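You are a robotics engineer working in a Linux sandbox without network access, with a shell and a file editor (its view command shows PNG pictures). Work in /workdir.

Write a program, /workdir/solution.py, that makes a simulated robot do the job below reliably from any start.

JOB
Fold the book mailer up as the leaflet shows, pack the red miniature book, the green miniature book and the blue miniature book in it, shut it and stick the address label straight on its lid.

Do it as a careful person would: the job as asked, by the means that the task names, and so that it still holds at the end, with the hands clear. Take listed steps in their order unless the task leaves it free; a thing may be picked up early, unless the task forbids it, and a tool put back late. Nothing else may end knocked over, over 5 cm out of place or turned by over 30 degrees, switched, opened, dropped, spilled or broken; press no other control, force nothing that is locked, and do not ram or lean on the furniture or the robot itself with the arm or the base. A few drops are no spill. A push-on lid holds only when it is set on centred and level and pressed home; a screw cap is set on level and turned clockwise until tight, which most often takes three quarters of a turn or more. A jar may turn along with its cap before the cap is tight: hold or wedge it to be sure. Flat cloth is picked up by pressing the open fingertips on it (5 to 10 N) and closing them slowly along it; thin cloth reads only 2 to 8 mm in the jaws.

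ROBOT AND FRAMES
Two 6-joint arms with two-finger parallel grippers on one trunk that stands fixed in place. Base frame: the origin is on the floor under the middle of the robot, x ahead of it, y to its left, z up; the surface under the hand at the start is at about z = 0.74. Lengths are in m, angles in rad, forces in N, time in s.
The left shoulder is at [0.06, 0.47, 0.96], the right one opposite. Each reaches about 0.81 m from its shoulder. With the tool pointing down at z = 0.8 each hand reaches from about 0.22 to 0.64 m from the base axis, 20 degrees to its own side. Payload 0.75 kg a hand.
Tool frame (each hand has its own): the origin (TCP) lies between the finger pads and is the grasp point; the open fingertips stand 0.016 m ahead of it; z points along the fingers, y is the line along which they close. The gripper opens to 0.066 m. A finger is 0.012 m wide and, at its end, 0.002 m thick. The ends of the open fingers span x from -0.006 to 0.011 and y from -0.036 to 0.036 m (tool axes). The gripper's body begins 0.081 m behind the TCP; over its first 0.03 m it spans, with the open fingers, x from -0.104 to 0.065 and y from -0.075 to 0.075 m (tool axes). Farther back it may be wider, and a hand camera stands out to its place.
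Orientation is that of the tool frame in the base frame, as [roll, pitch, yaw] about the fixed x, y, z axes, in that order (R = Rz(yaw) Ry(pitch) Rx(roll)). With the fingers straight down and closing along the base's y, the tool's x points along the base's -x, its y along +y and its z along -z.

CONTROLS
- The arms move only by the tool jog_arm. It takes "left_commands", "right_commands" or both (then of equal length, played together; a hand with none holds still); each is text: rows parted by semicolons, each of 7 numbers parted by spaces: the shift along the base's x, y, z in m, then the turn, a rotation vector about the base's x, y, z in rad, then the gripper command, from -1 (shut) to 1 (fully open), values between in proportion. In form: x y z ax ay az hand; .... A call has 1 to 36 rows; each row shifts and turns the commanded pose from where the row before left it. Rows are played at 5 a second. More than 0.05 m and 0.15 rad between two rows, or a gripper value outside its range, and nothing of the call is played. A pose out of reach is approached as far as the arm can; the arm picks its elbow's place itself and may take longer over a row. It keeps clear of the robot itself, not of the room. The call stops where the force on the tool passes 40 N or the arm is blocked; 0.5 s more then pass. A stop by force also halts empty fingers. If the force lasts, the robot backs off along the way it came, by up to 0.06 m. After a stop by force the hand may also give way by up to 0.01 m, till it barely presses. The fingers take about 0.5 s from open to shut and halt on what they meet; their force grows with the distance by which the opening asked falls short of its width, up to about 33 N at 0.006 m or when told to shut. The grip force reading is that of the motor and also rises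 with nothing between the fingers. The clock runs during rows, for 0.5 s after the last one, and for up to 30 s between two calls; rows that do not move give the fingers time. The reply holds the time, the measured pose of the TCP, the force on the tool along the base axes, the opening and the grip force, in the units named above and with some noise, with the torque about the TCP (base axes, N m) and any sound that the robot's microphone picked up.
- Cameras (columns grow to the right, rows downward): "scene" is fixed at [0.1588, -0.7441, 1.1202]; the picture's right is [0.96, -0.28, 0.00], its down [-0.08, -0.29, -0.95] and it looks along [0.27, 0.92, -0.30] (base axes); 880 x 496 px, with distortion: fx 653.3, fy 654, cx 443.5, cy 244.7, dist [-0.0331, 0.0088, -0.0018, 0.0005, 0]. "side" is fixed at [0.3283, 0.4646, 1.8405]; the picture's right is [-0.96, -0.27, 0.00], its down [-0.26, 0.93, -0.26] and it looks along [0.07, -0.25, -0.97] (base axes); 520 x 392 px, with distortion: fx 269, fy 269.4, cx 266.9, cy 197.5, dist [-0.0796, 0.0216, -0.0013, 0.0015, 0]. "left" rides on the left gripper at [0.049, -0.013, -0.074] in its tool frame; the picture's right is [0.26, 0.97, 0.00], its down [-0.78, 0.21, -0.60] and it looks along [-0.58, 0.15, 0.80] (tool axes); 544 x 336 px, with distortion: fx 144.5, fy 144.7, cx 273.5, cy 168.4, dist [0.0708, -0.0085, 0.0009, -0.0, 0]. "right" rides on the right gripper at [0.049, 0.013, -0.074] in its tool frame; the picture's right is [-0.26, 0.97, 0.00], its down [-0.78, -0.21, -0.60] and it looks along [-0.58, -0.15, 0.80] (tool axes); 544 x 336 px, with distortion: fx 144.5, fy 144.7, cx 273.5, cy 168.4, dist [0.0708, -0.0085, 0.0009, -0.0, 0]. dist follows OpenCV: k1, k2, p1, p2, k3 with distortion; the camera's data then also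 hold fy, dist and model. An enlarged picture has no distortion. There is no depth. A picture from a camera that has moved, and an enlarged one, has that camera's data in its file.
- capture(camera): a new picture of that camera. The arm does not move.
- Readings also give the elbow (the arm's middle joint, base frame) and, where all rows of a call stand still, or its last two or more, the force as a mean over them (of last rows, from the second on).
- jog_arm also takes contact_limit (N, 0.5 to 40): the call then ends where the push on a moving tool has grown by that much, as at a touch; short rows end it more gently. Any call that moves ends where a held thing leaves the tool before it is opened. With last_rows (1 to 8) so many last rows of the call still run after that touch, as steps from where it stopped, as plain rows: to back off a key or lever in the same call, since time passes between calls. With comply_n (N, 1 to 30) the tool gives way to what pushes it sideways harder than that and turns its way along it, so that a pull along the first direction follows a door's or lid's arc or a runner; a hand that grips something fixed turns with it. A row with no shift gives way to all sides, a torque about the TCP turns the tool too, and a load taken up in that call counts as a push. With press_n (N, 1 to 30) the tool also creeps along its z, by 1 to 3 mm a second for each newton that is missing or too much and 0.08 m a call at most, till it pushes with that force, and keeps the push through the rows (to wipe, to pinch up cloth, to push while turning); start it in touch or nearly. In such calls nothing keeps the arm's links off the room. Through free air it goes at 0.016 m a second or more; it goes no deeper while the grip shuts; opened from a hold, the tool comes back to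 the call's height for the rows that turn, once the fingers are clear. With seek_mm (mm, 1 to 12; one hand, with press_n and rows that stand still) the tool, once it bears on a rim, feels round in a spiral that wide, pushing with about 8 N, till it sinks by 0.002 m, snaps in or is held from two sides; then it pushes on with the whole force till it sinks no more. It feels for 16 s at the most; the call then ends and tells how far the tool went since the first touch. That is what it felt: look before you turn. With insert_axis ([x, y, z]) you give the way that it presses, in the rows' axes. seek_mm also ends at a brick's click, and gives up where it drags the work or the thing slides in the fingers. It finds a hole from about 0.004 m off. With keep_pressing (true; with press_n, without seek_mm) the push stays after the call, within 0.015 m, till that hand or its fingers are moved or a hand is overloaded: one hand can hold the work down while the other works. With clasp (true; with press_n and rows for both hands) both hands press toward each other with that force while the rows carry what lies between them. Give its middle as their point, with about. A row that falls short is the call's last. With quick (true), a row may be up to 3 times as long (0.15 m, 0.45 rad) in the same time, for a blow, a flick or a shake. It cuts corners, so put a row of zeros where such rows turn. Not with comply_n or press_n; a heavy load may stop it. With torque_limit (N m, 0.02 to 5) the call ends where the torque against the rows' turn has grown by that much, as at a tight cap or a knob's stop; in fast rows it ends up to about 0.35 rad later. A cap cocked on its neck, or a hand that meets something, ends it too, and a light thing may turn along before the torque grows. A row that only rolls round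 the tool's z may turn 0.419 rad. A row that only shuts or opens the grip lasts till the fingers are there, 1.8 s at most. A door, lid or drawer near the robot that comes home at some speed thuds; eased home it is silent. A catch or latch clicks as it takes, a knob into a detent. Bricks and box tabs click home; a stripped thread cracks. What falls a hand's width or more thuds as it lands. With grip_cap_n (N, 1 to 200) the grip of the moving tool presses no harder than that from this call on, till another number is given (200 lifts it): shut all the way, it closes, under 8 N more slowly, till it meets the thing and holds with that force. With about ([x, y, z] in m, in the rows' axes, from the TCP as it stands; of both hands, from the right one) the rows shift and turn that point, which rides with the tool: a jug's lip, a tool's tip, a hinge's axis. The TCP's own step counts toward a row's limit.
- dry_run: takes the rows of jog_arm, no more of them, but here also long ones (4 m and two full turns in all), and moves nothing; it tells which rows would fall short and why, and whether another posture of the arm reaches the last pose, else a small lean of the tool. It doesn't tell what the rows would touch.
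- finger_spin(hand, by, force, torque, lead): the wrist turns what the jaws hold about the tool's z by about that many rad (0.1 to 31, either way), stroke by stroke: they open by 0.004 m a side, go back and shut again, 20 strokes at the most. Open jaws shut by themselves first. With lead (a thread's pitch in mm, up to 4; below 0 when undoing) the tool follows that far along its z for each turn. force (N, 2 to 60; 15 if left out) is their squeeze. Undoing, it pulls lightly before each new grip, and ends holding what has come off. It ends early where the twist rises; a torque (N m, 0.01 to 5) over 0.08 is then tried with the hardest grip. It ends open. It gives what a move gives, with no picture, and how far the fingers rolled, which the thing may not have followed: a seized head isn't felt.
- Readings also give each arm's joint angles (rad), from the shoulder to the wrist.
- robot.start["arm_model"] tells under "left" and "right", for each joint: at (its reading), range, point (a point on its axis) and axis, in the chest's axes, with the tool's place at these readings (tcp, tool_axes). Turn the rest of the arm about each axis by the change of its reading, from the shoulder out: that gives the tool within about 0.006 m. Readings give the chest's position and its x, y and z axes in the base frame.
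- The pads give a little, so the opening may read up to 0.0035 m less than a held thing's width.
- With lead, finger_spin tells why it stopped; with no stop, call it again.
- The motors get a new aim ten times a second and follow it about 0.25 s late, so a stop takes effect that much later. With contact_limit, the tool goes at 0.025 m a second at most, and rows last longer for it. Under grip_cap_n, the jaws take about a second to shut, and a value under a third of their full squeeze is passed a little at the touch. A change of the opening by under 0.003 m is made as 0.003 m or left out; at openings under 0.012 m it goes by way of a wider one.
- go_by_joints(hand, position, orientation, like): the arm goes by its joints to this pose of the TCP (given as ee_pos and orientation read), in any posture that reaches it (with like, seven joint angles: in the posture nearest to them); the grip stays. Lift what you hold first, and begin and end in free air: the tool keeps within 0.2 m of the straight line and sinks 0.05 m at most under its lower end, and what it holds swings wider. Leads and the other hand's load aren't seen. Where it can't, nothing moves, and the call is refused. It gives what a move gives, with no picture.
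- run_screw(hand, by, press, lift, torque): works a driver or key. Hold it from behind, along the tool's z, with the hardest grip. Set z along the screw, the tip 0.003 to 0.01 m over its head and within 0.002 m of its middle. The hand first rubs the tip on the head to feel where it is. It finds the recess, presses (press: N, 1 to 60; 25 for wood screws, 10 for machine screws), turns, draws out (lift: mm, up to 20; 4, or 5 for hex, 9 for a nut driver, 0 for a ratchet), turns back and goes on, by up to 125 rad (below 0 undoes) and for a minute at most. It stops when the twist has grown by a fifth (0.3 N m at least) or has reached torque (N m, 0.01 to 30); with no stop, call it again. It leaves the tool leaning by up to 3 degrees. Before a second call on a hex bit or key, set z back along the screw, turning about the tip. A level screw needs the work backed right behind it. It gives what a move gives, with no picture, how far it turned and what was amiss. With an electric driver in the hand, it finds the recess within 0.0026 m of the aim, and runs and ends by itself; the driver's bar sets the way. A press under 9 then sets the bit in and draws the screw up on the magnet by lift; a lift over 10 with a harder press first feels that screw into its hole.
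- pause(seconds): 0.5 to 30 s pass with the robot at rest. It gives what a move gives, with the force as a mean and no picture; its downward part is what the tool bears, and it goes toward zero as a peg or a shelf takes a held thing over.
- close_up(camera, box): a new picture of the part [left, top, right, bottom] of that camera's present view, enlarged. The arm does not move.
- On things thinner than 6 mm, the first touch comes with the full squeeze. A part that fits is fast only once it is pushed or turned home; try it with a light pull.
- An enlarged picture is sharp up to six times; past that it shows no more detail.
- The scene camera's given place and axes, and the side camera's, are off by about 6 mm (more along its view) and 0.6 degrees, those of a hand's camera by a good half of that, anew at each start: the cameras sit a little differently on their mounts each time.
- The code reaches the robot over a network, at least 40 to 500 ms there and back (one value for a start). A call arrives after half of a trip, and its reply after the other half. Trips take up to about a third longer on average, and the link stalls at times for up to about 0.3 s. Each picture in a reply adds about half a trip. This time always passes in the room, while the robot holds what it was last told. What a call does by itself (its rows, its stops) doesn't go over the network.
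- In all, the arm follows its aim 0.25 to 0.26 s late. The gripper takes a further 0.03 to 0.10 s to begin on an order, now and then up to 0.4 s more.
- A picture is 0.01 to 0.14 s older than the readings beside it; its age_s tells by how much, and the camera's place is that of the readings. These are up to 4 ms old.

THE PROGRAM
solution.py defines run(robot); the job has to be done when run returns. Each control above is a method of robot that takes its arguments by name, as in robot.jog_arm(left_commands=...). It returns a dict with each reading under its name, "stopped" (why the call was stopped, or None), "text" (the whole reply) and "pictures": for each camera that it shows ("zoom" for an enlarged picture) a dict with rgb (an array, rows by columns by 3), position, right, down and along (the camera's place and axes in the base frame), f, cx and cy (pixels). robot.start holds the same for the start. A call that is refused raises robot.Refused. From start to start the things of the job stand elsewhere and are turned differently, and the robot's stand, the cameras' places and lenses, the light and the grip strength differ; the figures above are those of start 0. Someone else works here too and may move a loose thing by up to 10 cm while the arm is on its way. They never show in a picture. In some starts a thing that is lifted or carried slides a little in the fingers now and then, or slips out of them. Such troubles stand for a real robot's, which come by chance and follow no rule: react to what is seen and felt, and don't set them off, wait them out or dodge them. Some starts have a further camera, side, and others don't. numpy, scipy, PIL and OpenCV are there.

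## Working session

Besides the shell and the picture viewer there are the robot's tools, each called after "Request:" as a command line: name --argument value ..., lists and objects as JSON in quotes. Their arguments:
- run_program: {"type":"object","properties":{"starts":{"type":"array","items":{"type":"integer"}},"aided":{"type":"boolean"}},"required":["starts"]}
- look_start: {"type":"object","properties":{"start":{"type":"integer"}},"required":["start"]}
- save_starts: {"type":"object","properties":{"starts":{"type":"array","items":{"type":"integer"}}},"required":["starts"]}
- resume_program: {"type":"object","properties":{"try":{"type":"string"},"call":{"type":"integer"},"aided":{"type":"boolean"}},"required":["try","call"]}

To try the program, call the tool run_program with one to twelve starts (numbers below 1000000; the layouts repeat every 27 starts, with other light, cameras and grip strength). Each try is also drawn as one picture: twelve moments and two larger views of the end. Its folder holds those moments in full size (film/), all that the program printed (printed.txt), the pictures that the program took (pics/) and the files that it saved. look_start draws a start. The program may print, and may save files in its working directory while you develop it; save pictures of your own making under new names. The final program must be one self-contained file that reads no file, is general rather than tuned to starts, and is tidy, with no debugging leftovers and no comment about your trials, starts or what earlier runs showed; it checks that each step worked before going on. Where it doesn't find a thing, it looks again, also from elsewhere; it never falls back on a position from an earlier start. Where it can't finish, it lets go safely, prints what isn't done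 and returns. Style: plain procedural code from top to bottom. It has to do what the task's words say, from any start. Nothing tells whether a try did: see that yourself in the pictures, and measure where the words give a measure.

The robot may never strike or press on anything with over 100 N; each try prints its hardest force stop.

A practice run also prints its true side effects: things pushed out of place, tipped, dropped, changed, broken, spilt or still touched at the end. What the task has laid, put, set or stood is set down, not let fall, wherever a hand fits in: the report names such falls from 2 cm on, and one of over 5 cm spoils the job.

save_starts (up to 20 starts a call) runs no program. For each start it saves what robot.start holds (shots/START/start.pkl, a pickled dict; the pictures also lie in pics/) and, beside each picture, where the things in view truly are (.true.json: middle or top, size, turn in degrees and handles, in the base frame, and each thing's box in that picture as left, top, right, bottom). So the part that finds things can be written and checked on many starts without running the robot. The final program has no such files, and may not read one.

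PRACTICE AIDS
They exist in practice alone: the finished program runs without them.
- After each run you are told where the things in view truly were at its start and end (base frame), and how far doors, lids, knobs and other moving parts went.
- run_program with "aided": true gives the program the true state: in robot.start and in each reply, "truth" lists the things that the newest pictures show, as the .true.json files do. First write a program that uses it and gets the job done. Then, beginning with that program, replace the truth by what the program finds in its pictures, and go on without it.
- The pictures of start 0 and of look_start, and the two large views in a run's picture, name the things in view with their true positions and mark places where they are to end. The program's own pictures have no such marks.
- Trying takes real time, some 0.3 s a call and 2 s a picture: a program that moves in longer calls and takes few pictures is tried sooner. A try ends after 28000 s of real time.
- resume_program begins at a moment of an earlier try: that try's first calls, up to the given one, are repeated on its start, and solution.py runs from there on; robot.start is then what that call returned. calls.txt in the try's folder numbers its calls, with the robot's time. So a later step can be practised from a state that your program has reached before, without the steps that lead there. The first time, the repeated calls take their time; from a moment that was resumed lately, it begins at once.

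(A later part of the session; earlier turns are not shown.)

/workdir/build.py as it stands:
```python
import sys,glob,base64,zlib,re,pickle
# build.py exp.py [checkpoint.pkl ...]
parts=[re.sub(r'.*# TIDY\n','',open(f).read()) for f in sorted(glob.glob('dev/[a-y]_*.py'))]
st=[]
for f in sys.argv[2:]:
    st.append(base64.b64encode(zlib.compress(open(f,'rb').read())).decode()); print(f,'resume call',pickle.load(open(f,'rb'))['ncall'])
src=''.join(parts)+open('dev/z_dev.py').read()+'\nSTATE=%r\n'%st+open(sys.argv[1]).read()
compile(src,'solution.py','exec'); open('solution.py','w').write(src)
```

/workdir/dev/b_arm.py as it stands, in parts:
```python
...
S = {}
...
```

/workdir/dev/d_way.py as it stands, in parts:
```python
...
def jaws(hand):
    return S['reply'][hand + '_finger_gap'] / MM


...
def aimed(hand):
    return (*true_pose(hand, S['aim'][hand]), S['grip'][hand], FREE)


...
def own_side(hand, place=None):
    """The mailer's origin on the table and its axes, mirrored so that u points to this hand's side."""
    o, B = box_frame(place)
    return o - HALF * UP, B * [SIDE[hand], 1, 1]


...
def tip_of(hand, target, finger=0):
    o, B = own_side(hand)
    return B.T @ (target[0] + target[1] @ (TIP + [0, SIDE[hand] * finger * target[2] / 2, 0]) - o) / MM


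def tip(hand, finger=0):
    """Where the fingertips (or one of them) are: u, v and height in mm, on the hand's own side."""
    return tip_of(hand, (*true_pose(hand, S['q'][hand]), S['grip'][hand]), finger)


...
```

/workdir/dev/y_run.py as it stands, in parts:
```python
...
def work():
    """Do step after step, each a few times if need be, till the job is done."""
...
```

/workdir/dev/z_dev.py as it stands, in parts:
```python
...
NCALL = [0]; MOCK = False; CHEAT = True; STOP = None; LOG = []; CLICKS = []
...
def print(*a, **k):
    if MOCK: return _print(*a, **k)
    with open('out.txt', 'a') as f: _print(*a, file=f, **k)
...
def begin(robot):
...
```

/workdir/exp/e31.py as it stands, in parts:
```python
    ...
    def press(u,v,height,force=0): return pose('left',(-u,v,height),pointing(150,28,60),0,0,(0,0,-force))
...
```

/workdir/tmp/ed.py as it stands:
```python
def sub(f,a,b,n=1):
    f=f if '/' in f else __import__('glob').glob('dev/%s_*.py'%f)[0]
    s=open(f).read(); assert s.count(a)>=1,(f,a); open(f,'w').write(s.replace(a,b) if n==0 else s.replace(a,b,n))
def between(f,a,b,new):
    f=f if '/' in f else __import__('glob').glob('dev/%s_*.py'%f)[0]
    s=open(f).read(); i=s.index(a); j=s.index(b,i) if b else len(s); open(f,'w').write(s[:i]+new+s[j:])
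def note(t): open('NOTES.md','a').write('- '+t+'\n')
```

Request:
resume_program --try "135_start173" --call 632 --aided true

```text
start 173: the program ran to its end; ended at 1170 s after 45 calls; force stops 0; side effects: none; picture: runs/138_start173/film.png
truly, at the start (base frame, m): book mailer middle [0.377, 0.075, 0.741], turned -116.0 degrees; miniature book middle [0.57, 0.324, 0.76], turned 8.0 degrees; book mailer inside top [0.38, 0.073, 0.743], turned -116.0 degrees; miniature book middle [0.549, 0.43, 0.76], turned 11.0 degrees; miniature book middle [0.528, 0.535, 0.76], turned 14.0 degrees; address label middle [0.378, -0.344, 0.815], turned -87.0 degrees; book mailer right front ear middle [0.25, 0.0, 0.741], turned to -0.0 degrees (shut 90.0, open 0.0); book mailer right outer wall middle [0.318, -0.047, 0.741], turned to -0.0 degrees (shut 90.0, open 0.0); book mailer right wall top middle [0.303, -0.078, 0.741], turned to -0.0 degrees (shut 90.0, open 0.0); book mailer right inner wall middle [0.289, -0.109, 0.741], turned to -0.0 degrees (shut 90.0, open 0.0); book mailer front wall middle [0.302, 0.111, 0.741], turned to 0.0 degrees (shut 90.0, open 0.0); book mailer right back ear middle [0.397, -0.071, 0.741], turned to 0.0 degrees (shut 90.0, open 0.0); book mailer back wall middle [0.452, 0.039, 0.741], turned to -0.0 degrees (shut 90.0, open 0.0); book mailer right lid wing middle [0.475, -0.1, 0.741], turned to 0.0 degrees (shut 90.0, open 0.0); book mailer left front ear middle [0.356, 0.221, 0.741], turned to -0.0 degrees (shut 90.0, open 0.0); book mailer lid middle [0.525, 0.004, 0.741], turned to -0.0 degrees (shut 90.0, open 0.0)
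truly, at the end (base frame, m): address label middle [0.377, 0.063, 0.804], turned -74.0 degrees; book mailer lid middle [0.379, 0.071, 0.802], turned to 91.5 degrees (shut 90.0, open 0.0); book mailer right wall top middle [0.392, -0.028, 0.804], turned to 94.6 degrees (shut 90.0, open 0.0); book mailer tuck flap middle [0.331, 0.065, 0.772], turned to 88.1 degrees (shut 90.0, open 0.0); book mailer front wall middle [0.328, 0.065, 0.773], turned to 89.2 degrees (shut 90.0, open 0.0); book mailer back wall middle [0.43, 0.078, 0.773], turned to 91.2 degrees (shut 90.0, open 0.0); book mailer right lid wing middle [0.393, -0.02, 0.779], turned to 89.0 degrees (shut 90.0, open 0.0); book mailer left wall top middle [0.366, 0.171, 0.804], turned to 94.6 degrees (shut 90.0, open 0.0); book mailer right inner wall middle [0.392, -0.024, 0.773], turned to 84.7 degrees (shut 90.0, open 0.0); book mailer right outer wall middle [0.393, -0.031, 0.773], turned to 89.6 degrees (shut 90.0, open 0.0); book mailer left lid wing middle [0.369, 0.163, 0.779], turned to 89.0 degrees (shut 90.0, open 0.0); book mailer left inner wall middle [0.367, 0.167, 0.773], turned to 84.8 degrees (shut 90.0, open 0.0); book mailer left outer wall middle [0.366, 0.174, 0.773], turned to 89.6 degrees (shut 90.0, open 0.0); label feeder middle [0.421, -0.341, 0.777], turned -87.0 degrees; book board middle [0.549, 0.43, 0.746], turned 11.0 degrees
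truly, parts that move: book mailer right front ear turns from 90 (shut) to 0 (open) degrees: -0 at the start, -0 to 89.5 on the way, 89.5 at the end; book mailer right outer wall turns from 90 (shut) to 0 (open) degrees: -0 at the start, -0 to 89.6 on the way, 89.6 at the end; book mailer right wall top turns from 90 (shut) to 0 (open) degrees: -0 at the start, -0 to 94.6 on the way, 94.6 at the end; book mailer right inner wall turns from 90 (shut) to 0 (open) degrees: -0 at the start, -0 to 84.7 on the way, 84.7 at the end; book mailer front wall turns from 90 (shut) to 0 (open) degrees: 0 at the start, 0 to 89.3 on the way, 89.2 at the end; book mailer right back ear turns from 90 (shut) to 0 (open) degrees: 0 at the start, 0 to 0 on the way, 0 at the end; book mailer back wall turns from 90 (shut) to 0 (open) degrees: -0 at the start, -0 to 91.2 on the way, 91.2 at the end; book mailer right lid wing turns from 90 (shut) to 0 (open) degrees: 0 at the start, 0 to 89.1 on the way, 89 at the end
```

```bash
cd /workdir; cut -c1-220 runs/138_start173/out.txt; tail -5 runs/138_start173/printed.txt
```

```text
    ~ 603 label_on_lid m[0,0,1] n390 s0.84  | e[0,-1,0] L=91(-6)
   label seen [ 8.  -1.5  7.8]
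    label [ 8.2 -2.9 64. ] 8.4 3
start box [ 0.7 -0.2 -0.1] label [ 8.  -3.5 62.5] 8.6 3 | l [-9.2, 0.1, 136.9] g65.8 F[13, -6, -1] | r [183.1, -22.2, 187.4] g65.9 F[1, -2, -2]
pressed box [ 0.6 -0.2 -0.1] label [ 7.9 -3.5 62.5] 8.5 3 | l [-7.6, -2.6, 64.1] g37.9 F[-1, 0, 8] | r [183.0, -21.5, 188.6] g65.9 F[0, 0, 0]
twisted 3 box [ 0.6 -0.2 -0.1] label [ 7.9 -3.5 62.5] 8.5 3 | l [-8.6, -4.6, 63.7] g38.4 F[-12, 3, 0] | r [182.7, -21.5, 188.7] g65.9 F[-1, 1, 0]
lifted box [ 0.6 -0.2 -0.1] label [ 8.  -3.5 62.5] 8.6 3 | l [-7.9, -4.9, 83.5] g38.1 F[-1, 1, -7] | r [182.7, -21.5, 188.8] g65.9 F[-1, 1, -1]
    ~ 623 label_on_lid m[0,0,0] n394 s0.86  | e[0,-1,0] 
   label seen [ 7.9 -1.2  8. ]
    label [ 8.1 -2.5 64. ] 8.5 3
pressed box [ 1.  -0.  -0.1] label [ 8.  -3.5 62.5] 8.6 3 | l [-6.2, -2.2, 63.9] g37.9 F[1, 0, 15] | r [182.5, -20.9, 189.2] g65.9 F[-1, 1, 0]
twisted 10 box [ 1.  -0.  -0.1] label [ 8.  -3.5 62.5] 8.6 3 | l [-6.9, -4.6, 63.6] g38.4 F[-9, 3, 6] | r [182.4, -20.8, 189.3] g65.9 F[-1, 1, 0]
lifted box [ 1.  -0.  -0.1] label [ 8.  -3.5 62.5] 8.6 3 | l [-5.9, -4.2, 81.1] g38.4 F[-1, 1, -8] | r [182.4, -20.8, 189.4] g65.9 F[0, 1, 0]
    ~ 641 label_on_lid m[0,0,0] n387 s0.86  | e[0,-1,0] 
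   label seen [ 7.9 -1.2  8. ]
    label [ 8.1 -2.4 64. ] 8.5 3
```

```bash
cd /workdir; python3 - <<'EOF'
exec(open('tmp/ed.py').read())
note("run138: laid label cannot be twisted even with 10N -> it IS stuck after the first press. Skew = 14deg roll twisted out along a steep S-bend")
EOF
cat > exp/t_label.py <<'EOF'
_play2 = play
def play(tracks, **o):
    import traceback
    why = _play2(tracks, **o)
    f = [x for x in traceback.extract_stack() if x.name == 'lay_label']
    if f: print('  ', NCALL[0], f[0].lineno, *['| %s %s aim %s g%.1f F%s dq%s' % (h[0], tip(h).round(1).tolist(), tip_of(h, aimed(h)).round(1).tolist(), jaws(h), (own_side(h)[1].T @ S['reply'][h + '_wrist_force']).round().astype(int).tolist(), np.degrees(S['q'][h] - S['aim'][h]).round(1).tolist()) for h in tracks])
    return why
def run(robot):
    robot = begin(robot)
    work()
EOF
python3 build.py exp/t_label.py runs/135_start173/ck_598.pkl
```

```text
runs/135_start173/ck_598.pkl resume call 598
```

Request:
resume_program --try "135_start173" --call 598 --aided true

```text
start 173: the program ran to its end; ended at 1180 s after 55 calls; force stops 1, the hardest at 40 N; side effects: none; picture: runs/139_start173/film.png
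truly, at the start (base frame, m): book mailer middle [0.377, 0.075, 0.741], turned -116.0 degrees; miniature book middle [0.57, 0.324, 0.76], turned 8.0 degrees; book mailer inside top [0.38, 0.073, 0.743], turned -116.0 degrees; miniature book middle [0.549, 0.43, 0.76], turned 11.0 degrees; miniature book middle [0.528, 0.535, 0.76], turned 14.0 degrees; address label middle [0.378, -0.344, 0.815], turned -87.0 degrees; book mailer right front ear middle [0.25, 0.0, 0.741], turned to -0.0 degrees (shut 90.0, open 0.0); book mailer right outer wall middle [0.318, -0.047, 0.741], turned to -0.0 degrees (shut 90.0, open 0.0); book mailer right wall top middle [0.303, -0.078, 0.741], turned to -0.0 degrees (shut 90.0, open 0.0); book mailer right inner wall middle [0.289, -0.109, 0.741], turned to -0.0 degrees (shut 90.0, open 0.0); book mailer front wall middle [0.302, 0.111, 0.741], turned to 0.0 degrees (shut 90.0, open 0.0); book mailer right back ear middle [0.397, -0.071, 0.741], turned to 0.0 degrees (shut 90.0, open 0.0); book mailer back wall middle [0.452, 0.039, 0.741], turned to -0.0 degrees (shut 90.0, open 0.0); book mailer right lid wing middle [0.475, -0.1, 0.741], turned to 0.0 degrees (shut 90.0, open 0.0); book mailer left front ear middle [0.356, 0.221, 0.741], turned to -0.0 degrees (shut 90.0, open 0.0); book mailer lid middle [0.525, 0.004, 0.741], turned to -0.0 degrees (shut 90.0, open 0.0)
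truly, at the end (base frame, m): book mailer middle [0.383, 0.087, 0.741], turned -85.0 degrees; miniature book middle [0.39, 0.029, 0.751], turned -86.0 degrees; book mailer inside top [0.387, 0.088, 0.743], turned -85.0 degrees; miniature book middle [0.381, 0.149, 0.751], turned -89.0 degrees; miniature book middle [0.384, 0.084, 0.751], turned -86.0 degrees; address label middle [0.382, 0.079, 0.804], turned -86.0 degrees; book mailer left wall top middle [0.374, 0.187, 0.804], turned to 94.5 degrees (shut 90.0, open 0.0); book mailer right wall top middle [0.393, -0.013, 0.804], turned to 94.6 degrees (shut 90.0, open 0.0); book mailer left outer wall middle [0.373, 0.19, 0.773], turned to 89.6 degrees (shut 90.0, open 0.0); book mailer left lid wing middle [0.376, 0.179, 0.779], turned to 89.0 degrees (shut 90.0, open 0.0); book mailer left front ear middle [0.344, 0.184, 0.772], turned to 89.4 degrees (shut 90.0, open 0.0); book mailer left inner wall middle [0.374, 0.183, 0.773], turned to 84.8 degrees (shut 90.0, open 0.0); book mailer right outer wall middle [0.393, -0.016, 0.773], turned to 89.6 degrees (shut 90.0, open 0.0); book mailer right lid wing middle [0.393, -0.005, 0.779], turned to 89.0 degrees (shut 90.0, open 0.0); book mailer right front ear middle [0.364, -0.015, 0.772], turned to 89.5 degrees (shut 90.0, open 0.0); book mailer right inner wall middle [0.392, -0.009, 0.773], turned to 84.7 degrees (shut 90.0, open 0.0)
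truly, parts that move: book mailer right front ear turns from 90 (shut) to 0 (open) degrees: -0 at the start, -73.9 to 172 on the way, 89.5 at the end; book mailer right outer wall turns from 90 (shut) to 0 (open) degrees: -0 at the start, -0.7 to 90.5 on the way, 89.6 at the end; book mailer right wall top turns from 90 (shut) to 0 (open) degrees: -0 at the start, -0.4 to 98.9 on the way, 94.6 at the end; book mailer right inner wall turns from 90 (shut) to 0 (open) degrees: -0 at the start, -0 to 112 on the way, 84.7 at the end; book mailer front wall turns from 90 (shut) to 0 (open) degrees: 0 at the start, 0 to 159.9 on the way, 89.2 at the end; book mailer right back ear turns from 90 (shut) to 0 (open) degrees: 0 at the start, -41.4 to 172 on the way, 89.5 at the end; book mailer back wall turns from 90 (shut) to 0 (open) degrees: -0 at the start, -0 to 124.4 on the way, 91.2 at the end; book mailer right lid wing turns from 90 (shut) to 0 (open) degrees: 0 at the start, -15.1 to 172 on the way, 89 at the end
```

```bash
cd /workdir; cut -c1-220 runs/139_start173/out.txt
```

```text
>> stick the label on [598, 1055s] 380,90,-85 B91 F89 LW90 L85 RW88 T88
   plan label_stances right 19 None
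   599 2388 | r [429.1, -62.5, 146.5] aim [429.7, -66.0, 143.0] g65.9 F[-5, 10, -3] dq[-0.2, -0.1, -0.6, 0.1, 0.2, -0.4]
   label grip 176 -0.21
   601 2388 | r [482.3, -80.3, 78.0] aim [481.7, -81.7, 81.7] g24.4 F[-2, -5, 6] dq[-0.0, 0.6, -0.3, 0.2, -0.4, -0.1]
   602 2388 | r [482.6, -81.0, 80.9] aim [481.7, -81.7, 81.7] g24.4 F[-1, 0, -8] dq[-0.0, 0.1, -0.3, -0.2, -0.0, 0.3]
   603 2388 | r [483.0, -79.5, 83.3] aim [481.7, -81.7, 81.7] g24.4 F[4, 6, -9] dq[-0.0, -0.2, -0.4, 0.0, 0.3, -0.1]
   604 2388 | r [481.8, -80.8, 81.3] aim [481.7, -81.7, 81.7] g24.4 F[3, 3, 4] dq[-0.0, 0.0, 0.0, 0.3, -0.2, -0.2]
   605 2388 | r [451.2, -78.6, 74.8] aim [450.6, -78.3, 75.0] g24.4 F[3, 3, 4] dq[-0.1, -0.1, -0.0, -0.3, -0.1, 0.3]
   606 2388 | r [450.9, -78.8, 74.0] aim [450.6, -78.3, 75.0] g24.4 F[2, 2, 3] dq[-0.1, 0.1, 0.1, -0.1, -0.2, -0.3]
   607 2388 | r [450.6, -79.2, 75.2] aim [450.6, -78.3, 75.0] g24.4 F[-1, -5, 6] dq[-0.1, 0.1, -0.0, -0.2, 0.2, 0.1]
   608 2388 | r [450.8, -78.5, 75.5] aim [450.6, -78.3, 75.0] g24.4 F[0, -3, -7] dq[-0.1, 0.0, -0.1, -0.1, 0.2, -0.1]
   609 2388 | r [449.6, -79.2, 104.3] aim [450.6, -78.3, 105.0] g0.1 F[2, 6, -8] dq[0.2, -0.1, 0.2, -0.1, -0.3, -0.4]
   610 2388 | r [449.7, -78.3, 135.0] aim [450.6, -78.3, 135.0] g0.1 F[3, 6, -9] dq[0.2, -0.1, 0.0, 0.0, -0.2, -0.3]
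   611 2390 | r [24.4, -37.0, 126.2] aim [26.0, -34.5, 125.0] g0.1 F[8, -7, 5] dq[0.4, -0.2, 0.2, 0.3, -0.2, 0.0]
   612 2392 | l [10.9, 0.2, 162.0] aim [10.0, -0.0, 160.0] g65.9 F[10, -7, -1] dq[-0.1, -0.4, 0.2, 0.0, -0.0, -0.2]
    ~ 614 stick_label/lay_label/c m[0,1,0] n214 s0.78  | e[0,0,0] L=91(-7)
   615 2394 | r [24.2, -36.5, 107.4] aim [26.0, -34.5, 105.0] g0.1 F[7, -7, 6] dq[0.3, -0.3, 0.0, -0.1, -0.3, 0.4]
   616 2395 | r [25.0, -35.3, 107.1] aim [26.0, -34.5, 105.0] g0.1 F[5, -5, 6] dq[0.1, -0.2, -0.0, 0.0, 0.0, -0.1]
   617 2395 | r [25.9, -34.6, 104.5] aim [26.0, -34.5, 105.0] g0.1 F[5, -7, 5] dq[-0.0, 0.2, -0.1, 0.0, 0.2, -0.2]
   label seen [6.9 2.  0. ]
    label [ 8.2  0.2 95. ] -0.0 21
   label held (np.float64(177.49366504779275), array([ 18.9, -36.6]))
   620 2398 | l [40.7, 32.1, 123.4] aim [40.0, 30.0, 120.0] g0.0 F[-8, 7, -3] dq[-0.3, -0.4, 0.0, 0.3, -0.1, -0.4]
   621 2399 | r [24.8, -37.1, 102.4] aim [23.9, -35.6, 105.0] g0.1 F[7, -7, 5] dq[0.1, 0.0, 0.5, 0.5, -0.0, -0.6]
   622 2400 | r [24.8, -36.5, 103.1] aim [23.9, -35.6, 105.0] g0.1 F[5, -7, 4] dq[0.0, 0.0, 0.2, -0.0, -0.1, -0.1]
   623 2400 | r [24.4, -36.2, 103.5] aim [23.9, -35.6, 105.0] g0.1 F[6, -7, 3] dq[0.0, 0.0, 0.1, -0.0, -0.1, -0.0]
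   624 2400 | r [24.2, -36.2, 103.8] aim [23.9, -35.6, 105.0] g0.1 F[5, -7, 3] dq[0.0, 0.1, 0.1, -0.1, -0.0, 0.2]
   625 2401 | r [23.7, -33.7, 87.3] aim [23.9, -35.6, 84.0] g0.1 F[7, -7, 6] dq[-0.0, -0.2, 0.0, 0.5, 0.1, -0.1]
   626 2402 | l [-2.8, 31.8, 67.7] aim [-3.0, 32.0, 66.0] g0.0 F[1, -1, 6] dq[0.0, -0.3, 0.0, -0.2, 0.2, 0.2]
   627 2404 | l [-3.4, 31.8, 66.7] aim [-3.0, 32.0, 65.0] g0.0 F[2, -1, 10] dq[0.1, -0.3, 0.4, -0.2, -0.6, 0.2]
   628 2405 | r [62.2, -36.3, 86.7] aim [62.5, -35.5, 89.8] g11.5 F[-7, 8, -10] dq[0.1, 0.4, -0.1, -0.0, -0.1, -0.4]
   629 2406 | l [-2.7, 29.7, 104.1] aim [-3.1, 31.4, 105.0] g0.0 F[-1, 1, -8] dq[0.1, -0.1, 0.4, 0.4, -0.3, -0.8]
    ~ 633 stick_label/label_on_lid m[3,-2,1] n412 s0.86  | e[-1,-1,0] L=91(-6)
   label seen [ 7.9 -0.5 -2.2]
    label [ 8.3 -1.4 64. ] -1.6 3
    ~ 648 stick_label/label_on_lid m[0,0,0] n404 s0.87  | e[0,-1,0] 
   label seen [ 7.9 -0.1 -1.8]
    label [ 8.1 -1.1 64. ] -1.6 3
    ~ 653 stick_label m[0,0,0] n399 s0.78 L85 | e[0,-1,0] 
```

```bash
cd /workdir && cat dev/n_label.py && cat exp/t_label.py
```

```text
# ---------------------------------------------------------------- the label

LABEL_VIEWS = [(0.32, -0.30, 5), (0.26, -0.24, 0), (0.38, -0.38, 10), (0.42, -0.22, 15)]
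LABEL_CORNER = np.array([21.0, -35.5])
LABEL_AT = np.array([8.0, 0.0])
LABEL_DROOP = 3.3
LABEL_TWIST = 1.5
LID_TOP = TABLE + 65 * MM


def see_label(pic, middle, reach):
    """Look for the label on its feeder and note where they are; False if it is not seen."""
    place = find_rectangle([pic], 'white', LABEL, level(TABLE + FEEDER_HEIGHT), middle, reach)
    if place is not None:
        body = place + np.r_[about_z(place[2])[:2, 1] * 43 * MM, 0]
        S['things'].update(label=dict(place=place, size=np.r_[LABEL * MM, FEEDER_HEIGHT]),
                           feeder=dict(place=body, size=np.array([0.12, 0.118, FEEDER_HEIGHT])))
    return place is not None


def find_label():
    for x, y, lean in LABEL_VIEWS:
        go({'right': (np.array([x, y, 1.0]), pointing(0, lean), OPEN)})
        if see_label(look('right'), (0.36, -0.33), 0.2):
            return
    raise Trouble('the label was not found')


def label_grip(place):
    """The fingertips' place on the label's free corner, the tool's axes, and its heading relative to the label."""
    corner = np.r_[place[:2], TABLE + FEEDER_HEIGHT] + about_z(place[2]) @ np.r_[LABEL_CORNER, 0] * MM
    ways = [(1.5 * abs(heading - 176) + abs(pitch - 12), heading, pitch) for heading in range(152, 197, 3) for pitch in range(6, 37, 3)]
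    for _, heading, pitch in sorted(ways):
        R = pointing(np.degrees(place[2]) + heading, 90 - pitch, 90)
        if all(comfortable('right', corner - R @ TIP + shift, R) for shift in (0 * UP, -32 * MM * R[:, 2], 60 * MM * UP)):
            return corner, R, heading
    raise Trouble('the label is out of reach')


def take_label():
    """Peel the label off its feeder by the free corner; returns the tool's heading relative to it."""
    def at(back=0, up=0, gap=24):
        return corner - back * MM * R[:, 2] + up * MM * UP - R @ TIP, R, gap * MM, FREE

    if 'label' not in S['things']:
        find_label()
    place = S['things']['label']['place']
    go({'right': (np.r_[place[:2] - [0.02, 0], TABLE + 0.16], pointing(0, 0), OPEN)})
    if not see_label(look('right'), place[:2], 0.13):
        find_label()
    corner, R, heading = label_grip(S['things']['label']['place'])
    print('   label grip', heading, R[2, 2].round(2))  # DEV
    go({'right': at(32)}, True)
    move('right', at(), speed=0.04)
    settle(['right'])
    S['held']['right'] = at(gap=0)
    move('right', at(gap=8), *[at(gap=0)] * 3, at(0, 30, 0), speed=0.03)
    move('right', at(0, 60, 0), speed=0.08)
    del S['things']['label']
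    return heading


def with_label(grip, height, gap=0, out=0):
    """The pose that holds the label over its place, or so far aside; the grip is a heading and a point on the label."""
    axes = pointing(grip[0], 76, 90)
    return pose('right', (*LABEL_AT + grip[1] + (out - 3, 1), height), axes, gap, lower_finger(axes))


def on_label(u, v, height, force=0):
    return pose('left', (-u, v, height), pointing(150, 28, 60), push=(0, 0, -force))


def dab(u, v, height, gap, force=0):
    return pose('left', (-u, v, height), pointing(90, 14, 180), gap, push=(0, 0, -force))


def label_stances(hand):
    return [(hand, with_label((176, LABEL_CORNER), *x)) for x in [(125,), (84,), (84, 12, 45)]] + [('left', target) for target in (
        on_label(-40, 30, 120), on_label(3, 32, 65), dab(10, 35, 90, 40), dab(10, -33, 64, 40), dab(-10, 0, 150, 66))]


def label_over_lid(surface):
    """Look down for the label on a surface over the lid: its u and v in mm and its turn in degrees, or None."""
    yaws = S['box'][2] + np.radians(np.arange(-40, 41, 4))
    place = find_rectangle([look('left')], 'white', LABEL, surface, S['box'][:2], 0.05, yaws)
    print('   label seen', None if place is None else np.r_[across_mailer(place), np.degrees(place[2] - S['box'][2])])  # DEV
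    snap('left')  # DEV
    return None if place is None else (across_mailer(place), np.degrees(place[2] - S['box'][2]))


def true_grip(grip):
    """Look how the label really sits in the fingers; returns that grip."""
    p, R = true_pose('right', S['q']['right'])
    corner, ahead = p + R @ TIP, unit(R[:, 2] * [1, 1, 0])
    tilt = turn(cross(ahead, R[:, 2]))

    def hanging(xy):
        along = (xy - corner[:2]) @ box_frame()[1][:2, 1]
        return corner + np.concatenate([xy - corner[:2], -LABEL_DROOP * along[..., None] ** 2], -1) @ tilt.T

    seen = label_over_lid(hanging)
    if seen is None:
        raise Trouble('the label is not in the hand')
    middle, skew = seen
    return grip[0] - skew + LABEL_TWIST, (across_mailer(corner) - middle) @ about_z(np.radians(skew))[:2, :2]


def lay_label():
    """Lay the label on the lid, and hold its far end down while the fingers let go of it."""
    grip = take_label(), LABEL_CORNER
    S['load']['right'] = np.array([[-40, 0, 35, 45]]) * MM
    go({'right': with_label(grip, 125)})
    S['load']['right'] = NO_LOAD
    go({'left': dab(-10, 0, 160, 66)})
    confirm()
    move('right', with_label(grip, 105))
    settle(['right'])
    grip = true_grip(grip)
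    print('   label held', grip)  # DEV
    go({'left': on_label(-40, 30, 120)})
    move('right', with_label(grip, 105))
    settle(['right'])
    move('right', with_label(grip, 84), speed=0.02)
    move('left', on_label(3, 32, 80), on_label(3, 32, 66), speed=0.05)
    del S['held']['right']
    press('left', on_label(3, 32, 65, 8), speed=0.05)
    move('right', *[with_label(grip, 84, 12)] * 3, with_label(grip, 84, 12, 40), speed=0.02)
    unload('left', rise=40)


def label_on_lid():
    park('right')
    go({'left': dab(10, 0, 135, 66)})
    locate(untouched=True)
    return label_over_lid(level(LID_TOP))


def stick_label():
    """Lay the label on the lid, unless it lies there already, and press it on all over."""
    bring(label_stances, ['right'])
    if 'label' in S['things'] or not label_on_lid():
        park('left')
        lay_label()
    seen = label_on_lid()
    if seen is None:
        raise Trouble('the label is not on the lid')
    middle, skew = seen
    line = [middle + about_z(np.radians(skew))[:2, 1] * v for v in np.linspace(36, -34, 19)]
    for gap, spots in [(38, line[::2]), (0, line[1::2])]:
        move('left', dab(*spots[0], 85, gap), speed=0.1)
        press('left', *[dab(*spot, height, gap, force) for spot in spots
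                        for height, force in [(72, 0), (64, 0), (64, 10), (64, 10), (64, 0), (72, 0)]], speed=0.06)
        unload('left')
    seen = label_on_lid()
    if seen is None:
        raise Trouble('the label has not stayed on the lid')
    if abs(seen[1]) > 6:
        print('the label is stuck on %.0f degrees askew' % abs(seen[1]))
    S['labelled'] = True
    park(*HANDS)
    locate('lid')
_play2 = play
def play(tracks, **o):
    import traceback
    why = _play2(tracks, **o)
    f = [x for x in traceback.extract_stack() if x.name == 'lay_label']
    if f: print('  ', NCALL[0], f[0].lineno, *['| %s %s aim %s g%.1f F%s dq%s' % (h[0], tip(h).round(1).tolist(), tip_of(h, aimed(h)).round(1).tolist(), jaws(h), (own_side(h)[1].T @ S['reply'][h + '_wrist_force']).round().astype(int).tolist(), np.degrees(S['q'][h] - S['aim'][h]).round(1).tolist()) for h in tracks])
    return why
def run(robot):
    robot = begin(robot)
    work()
```

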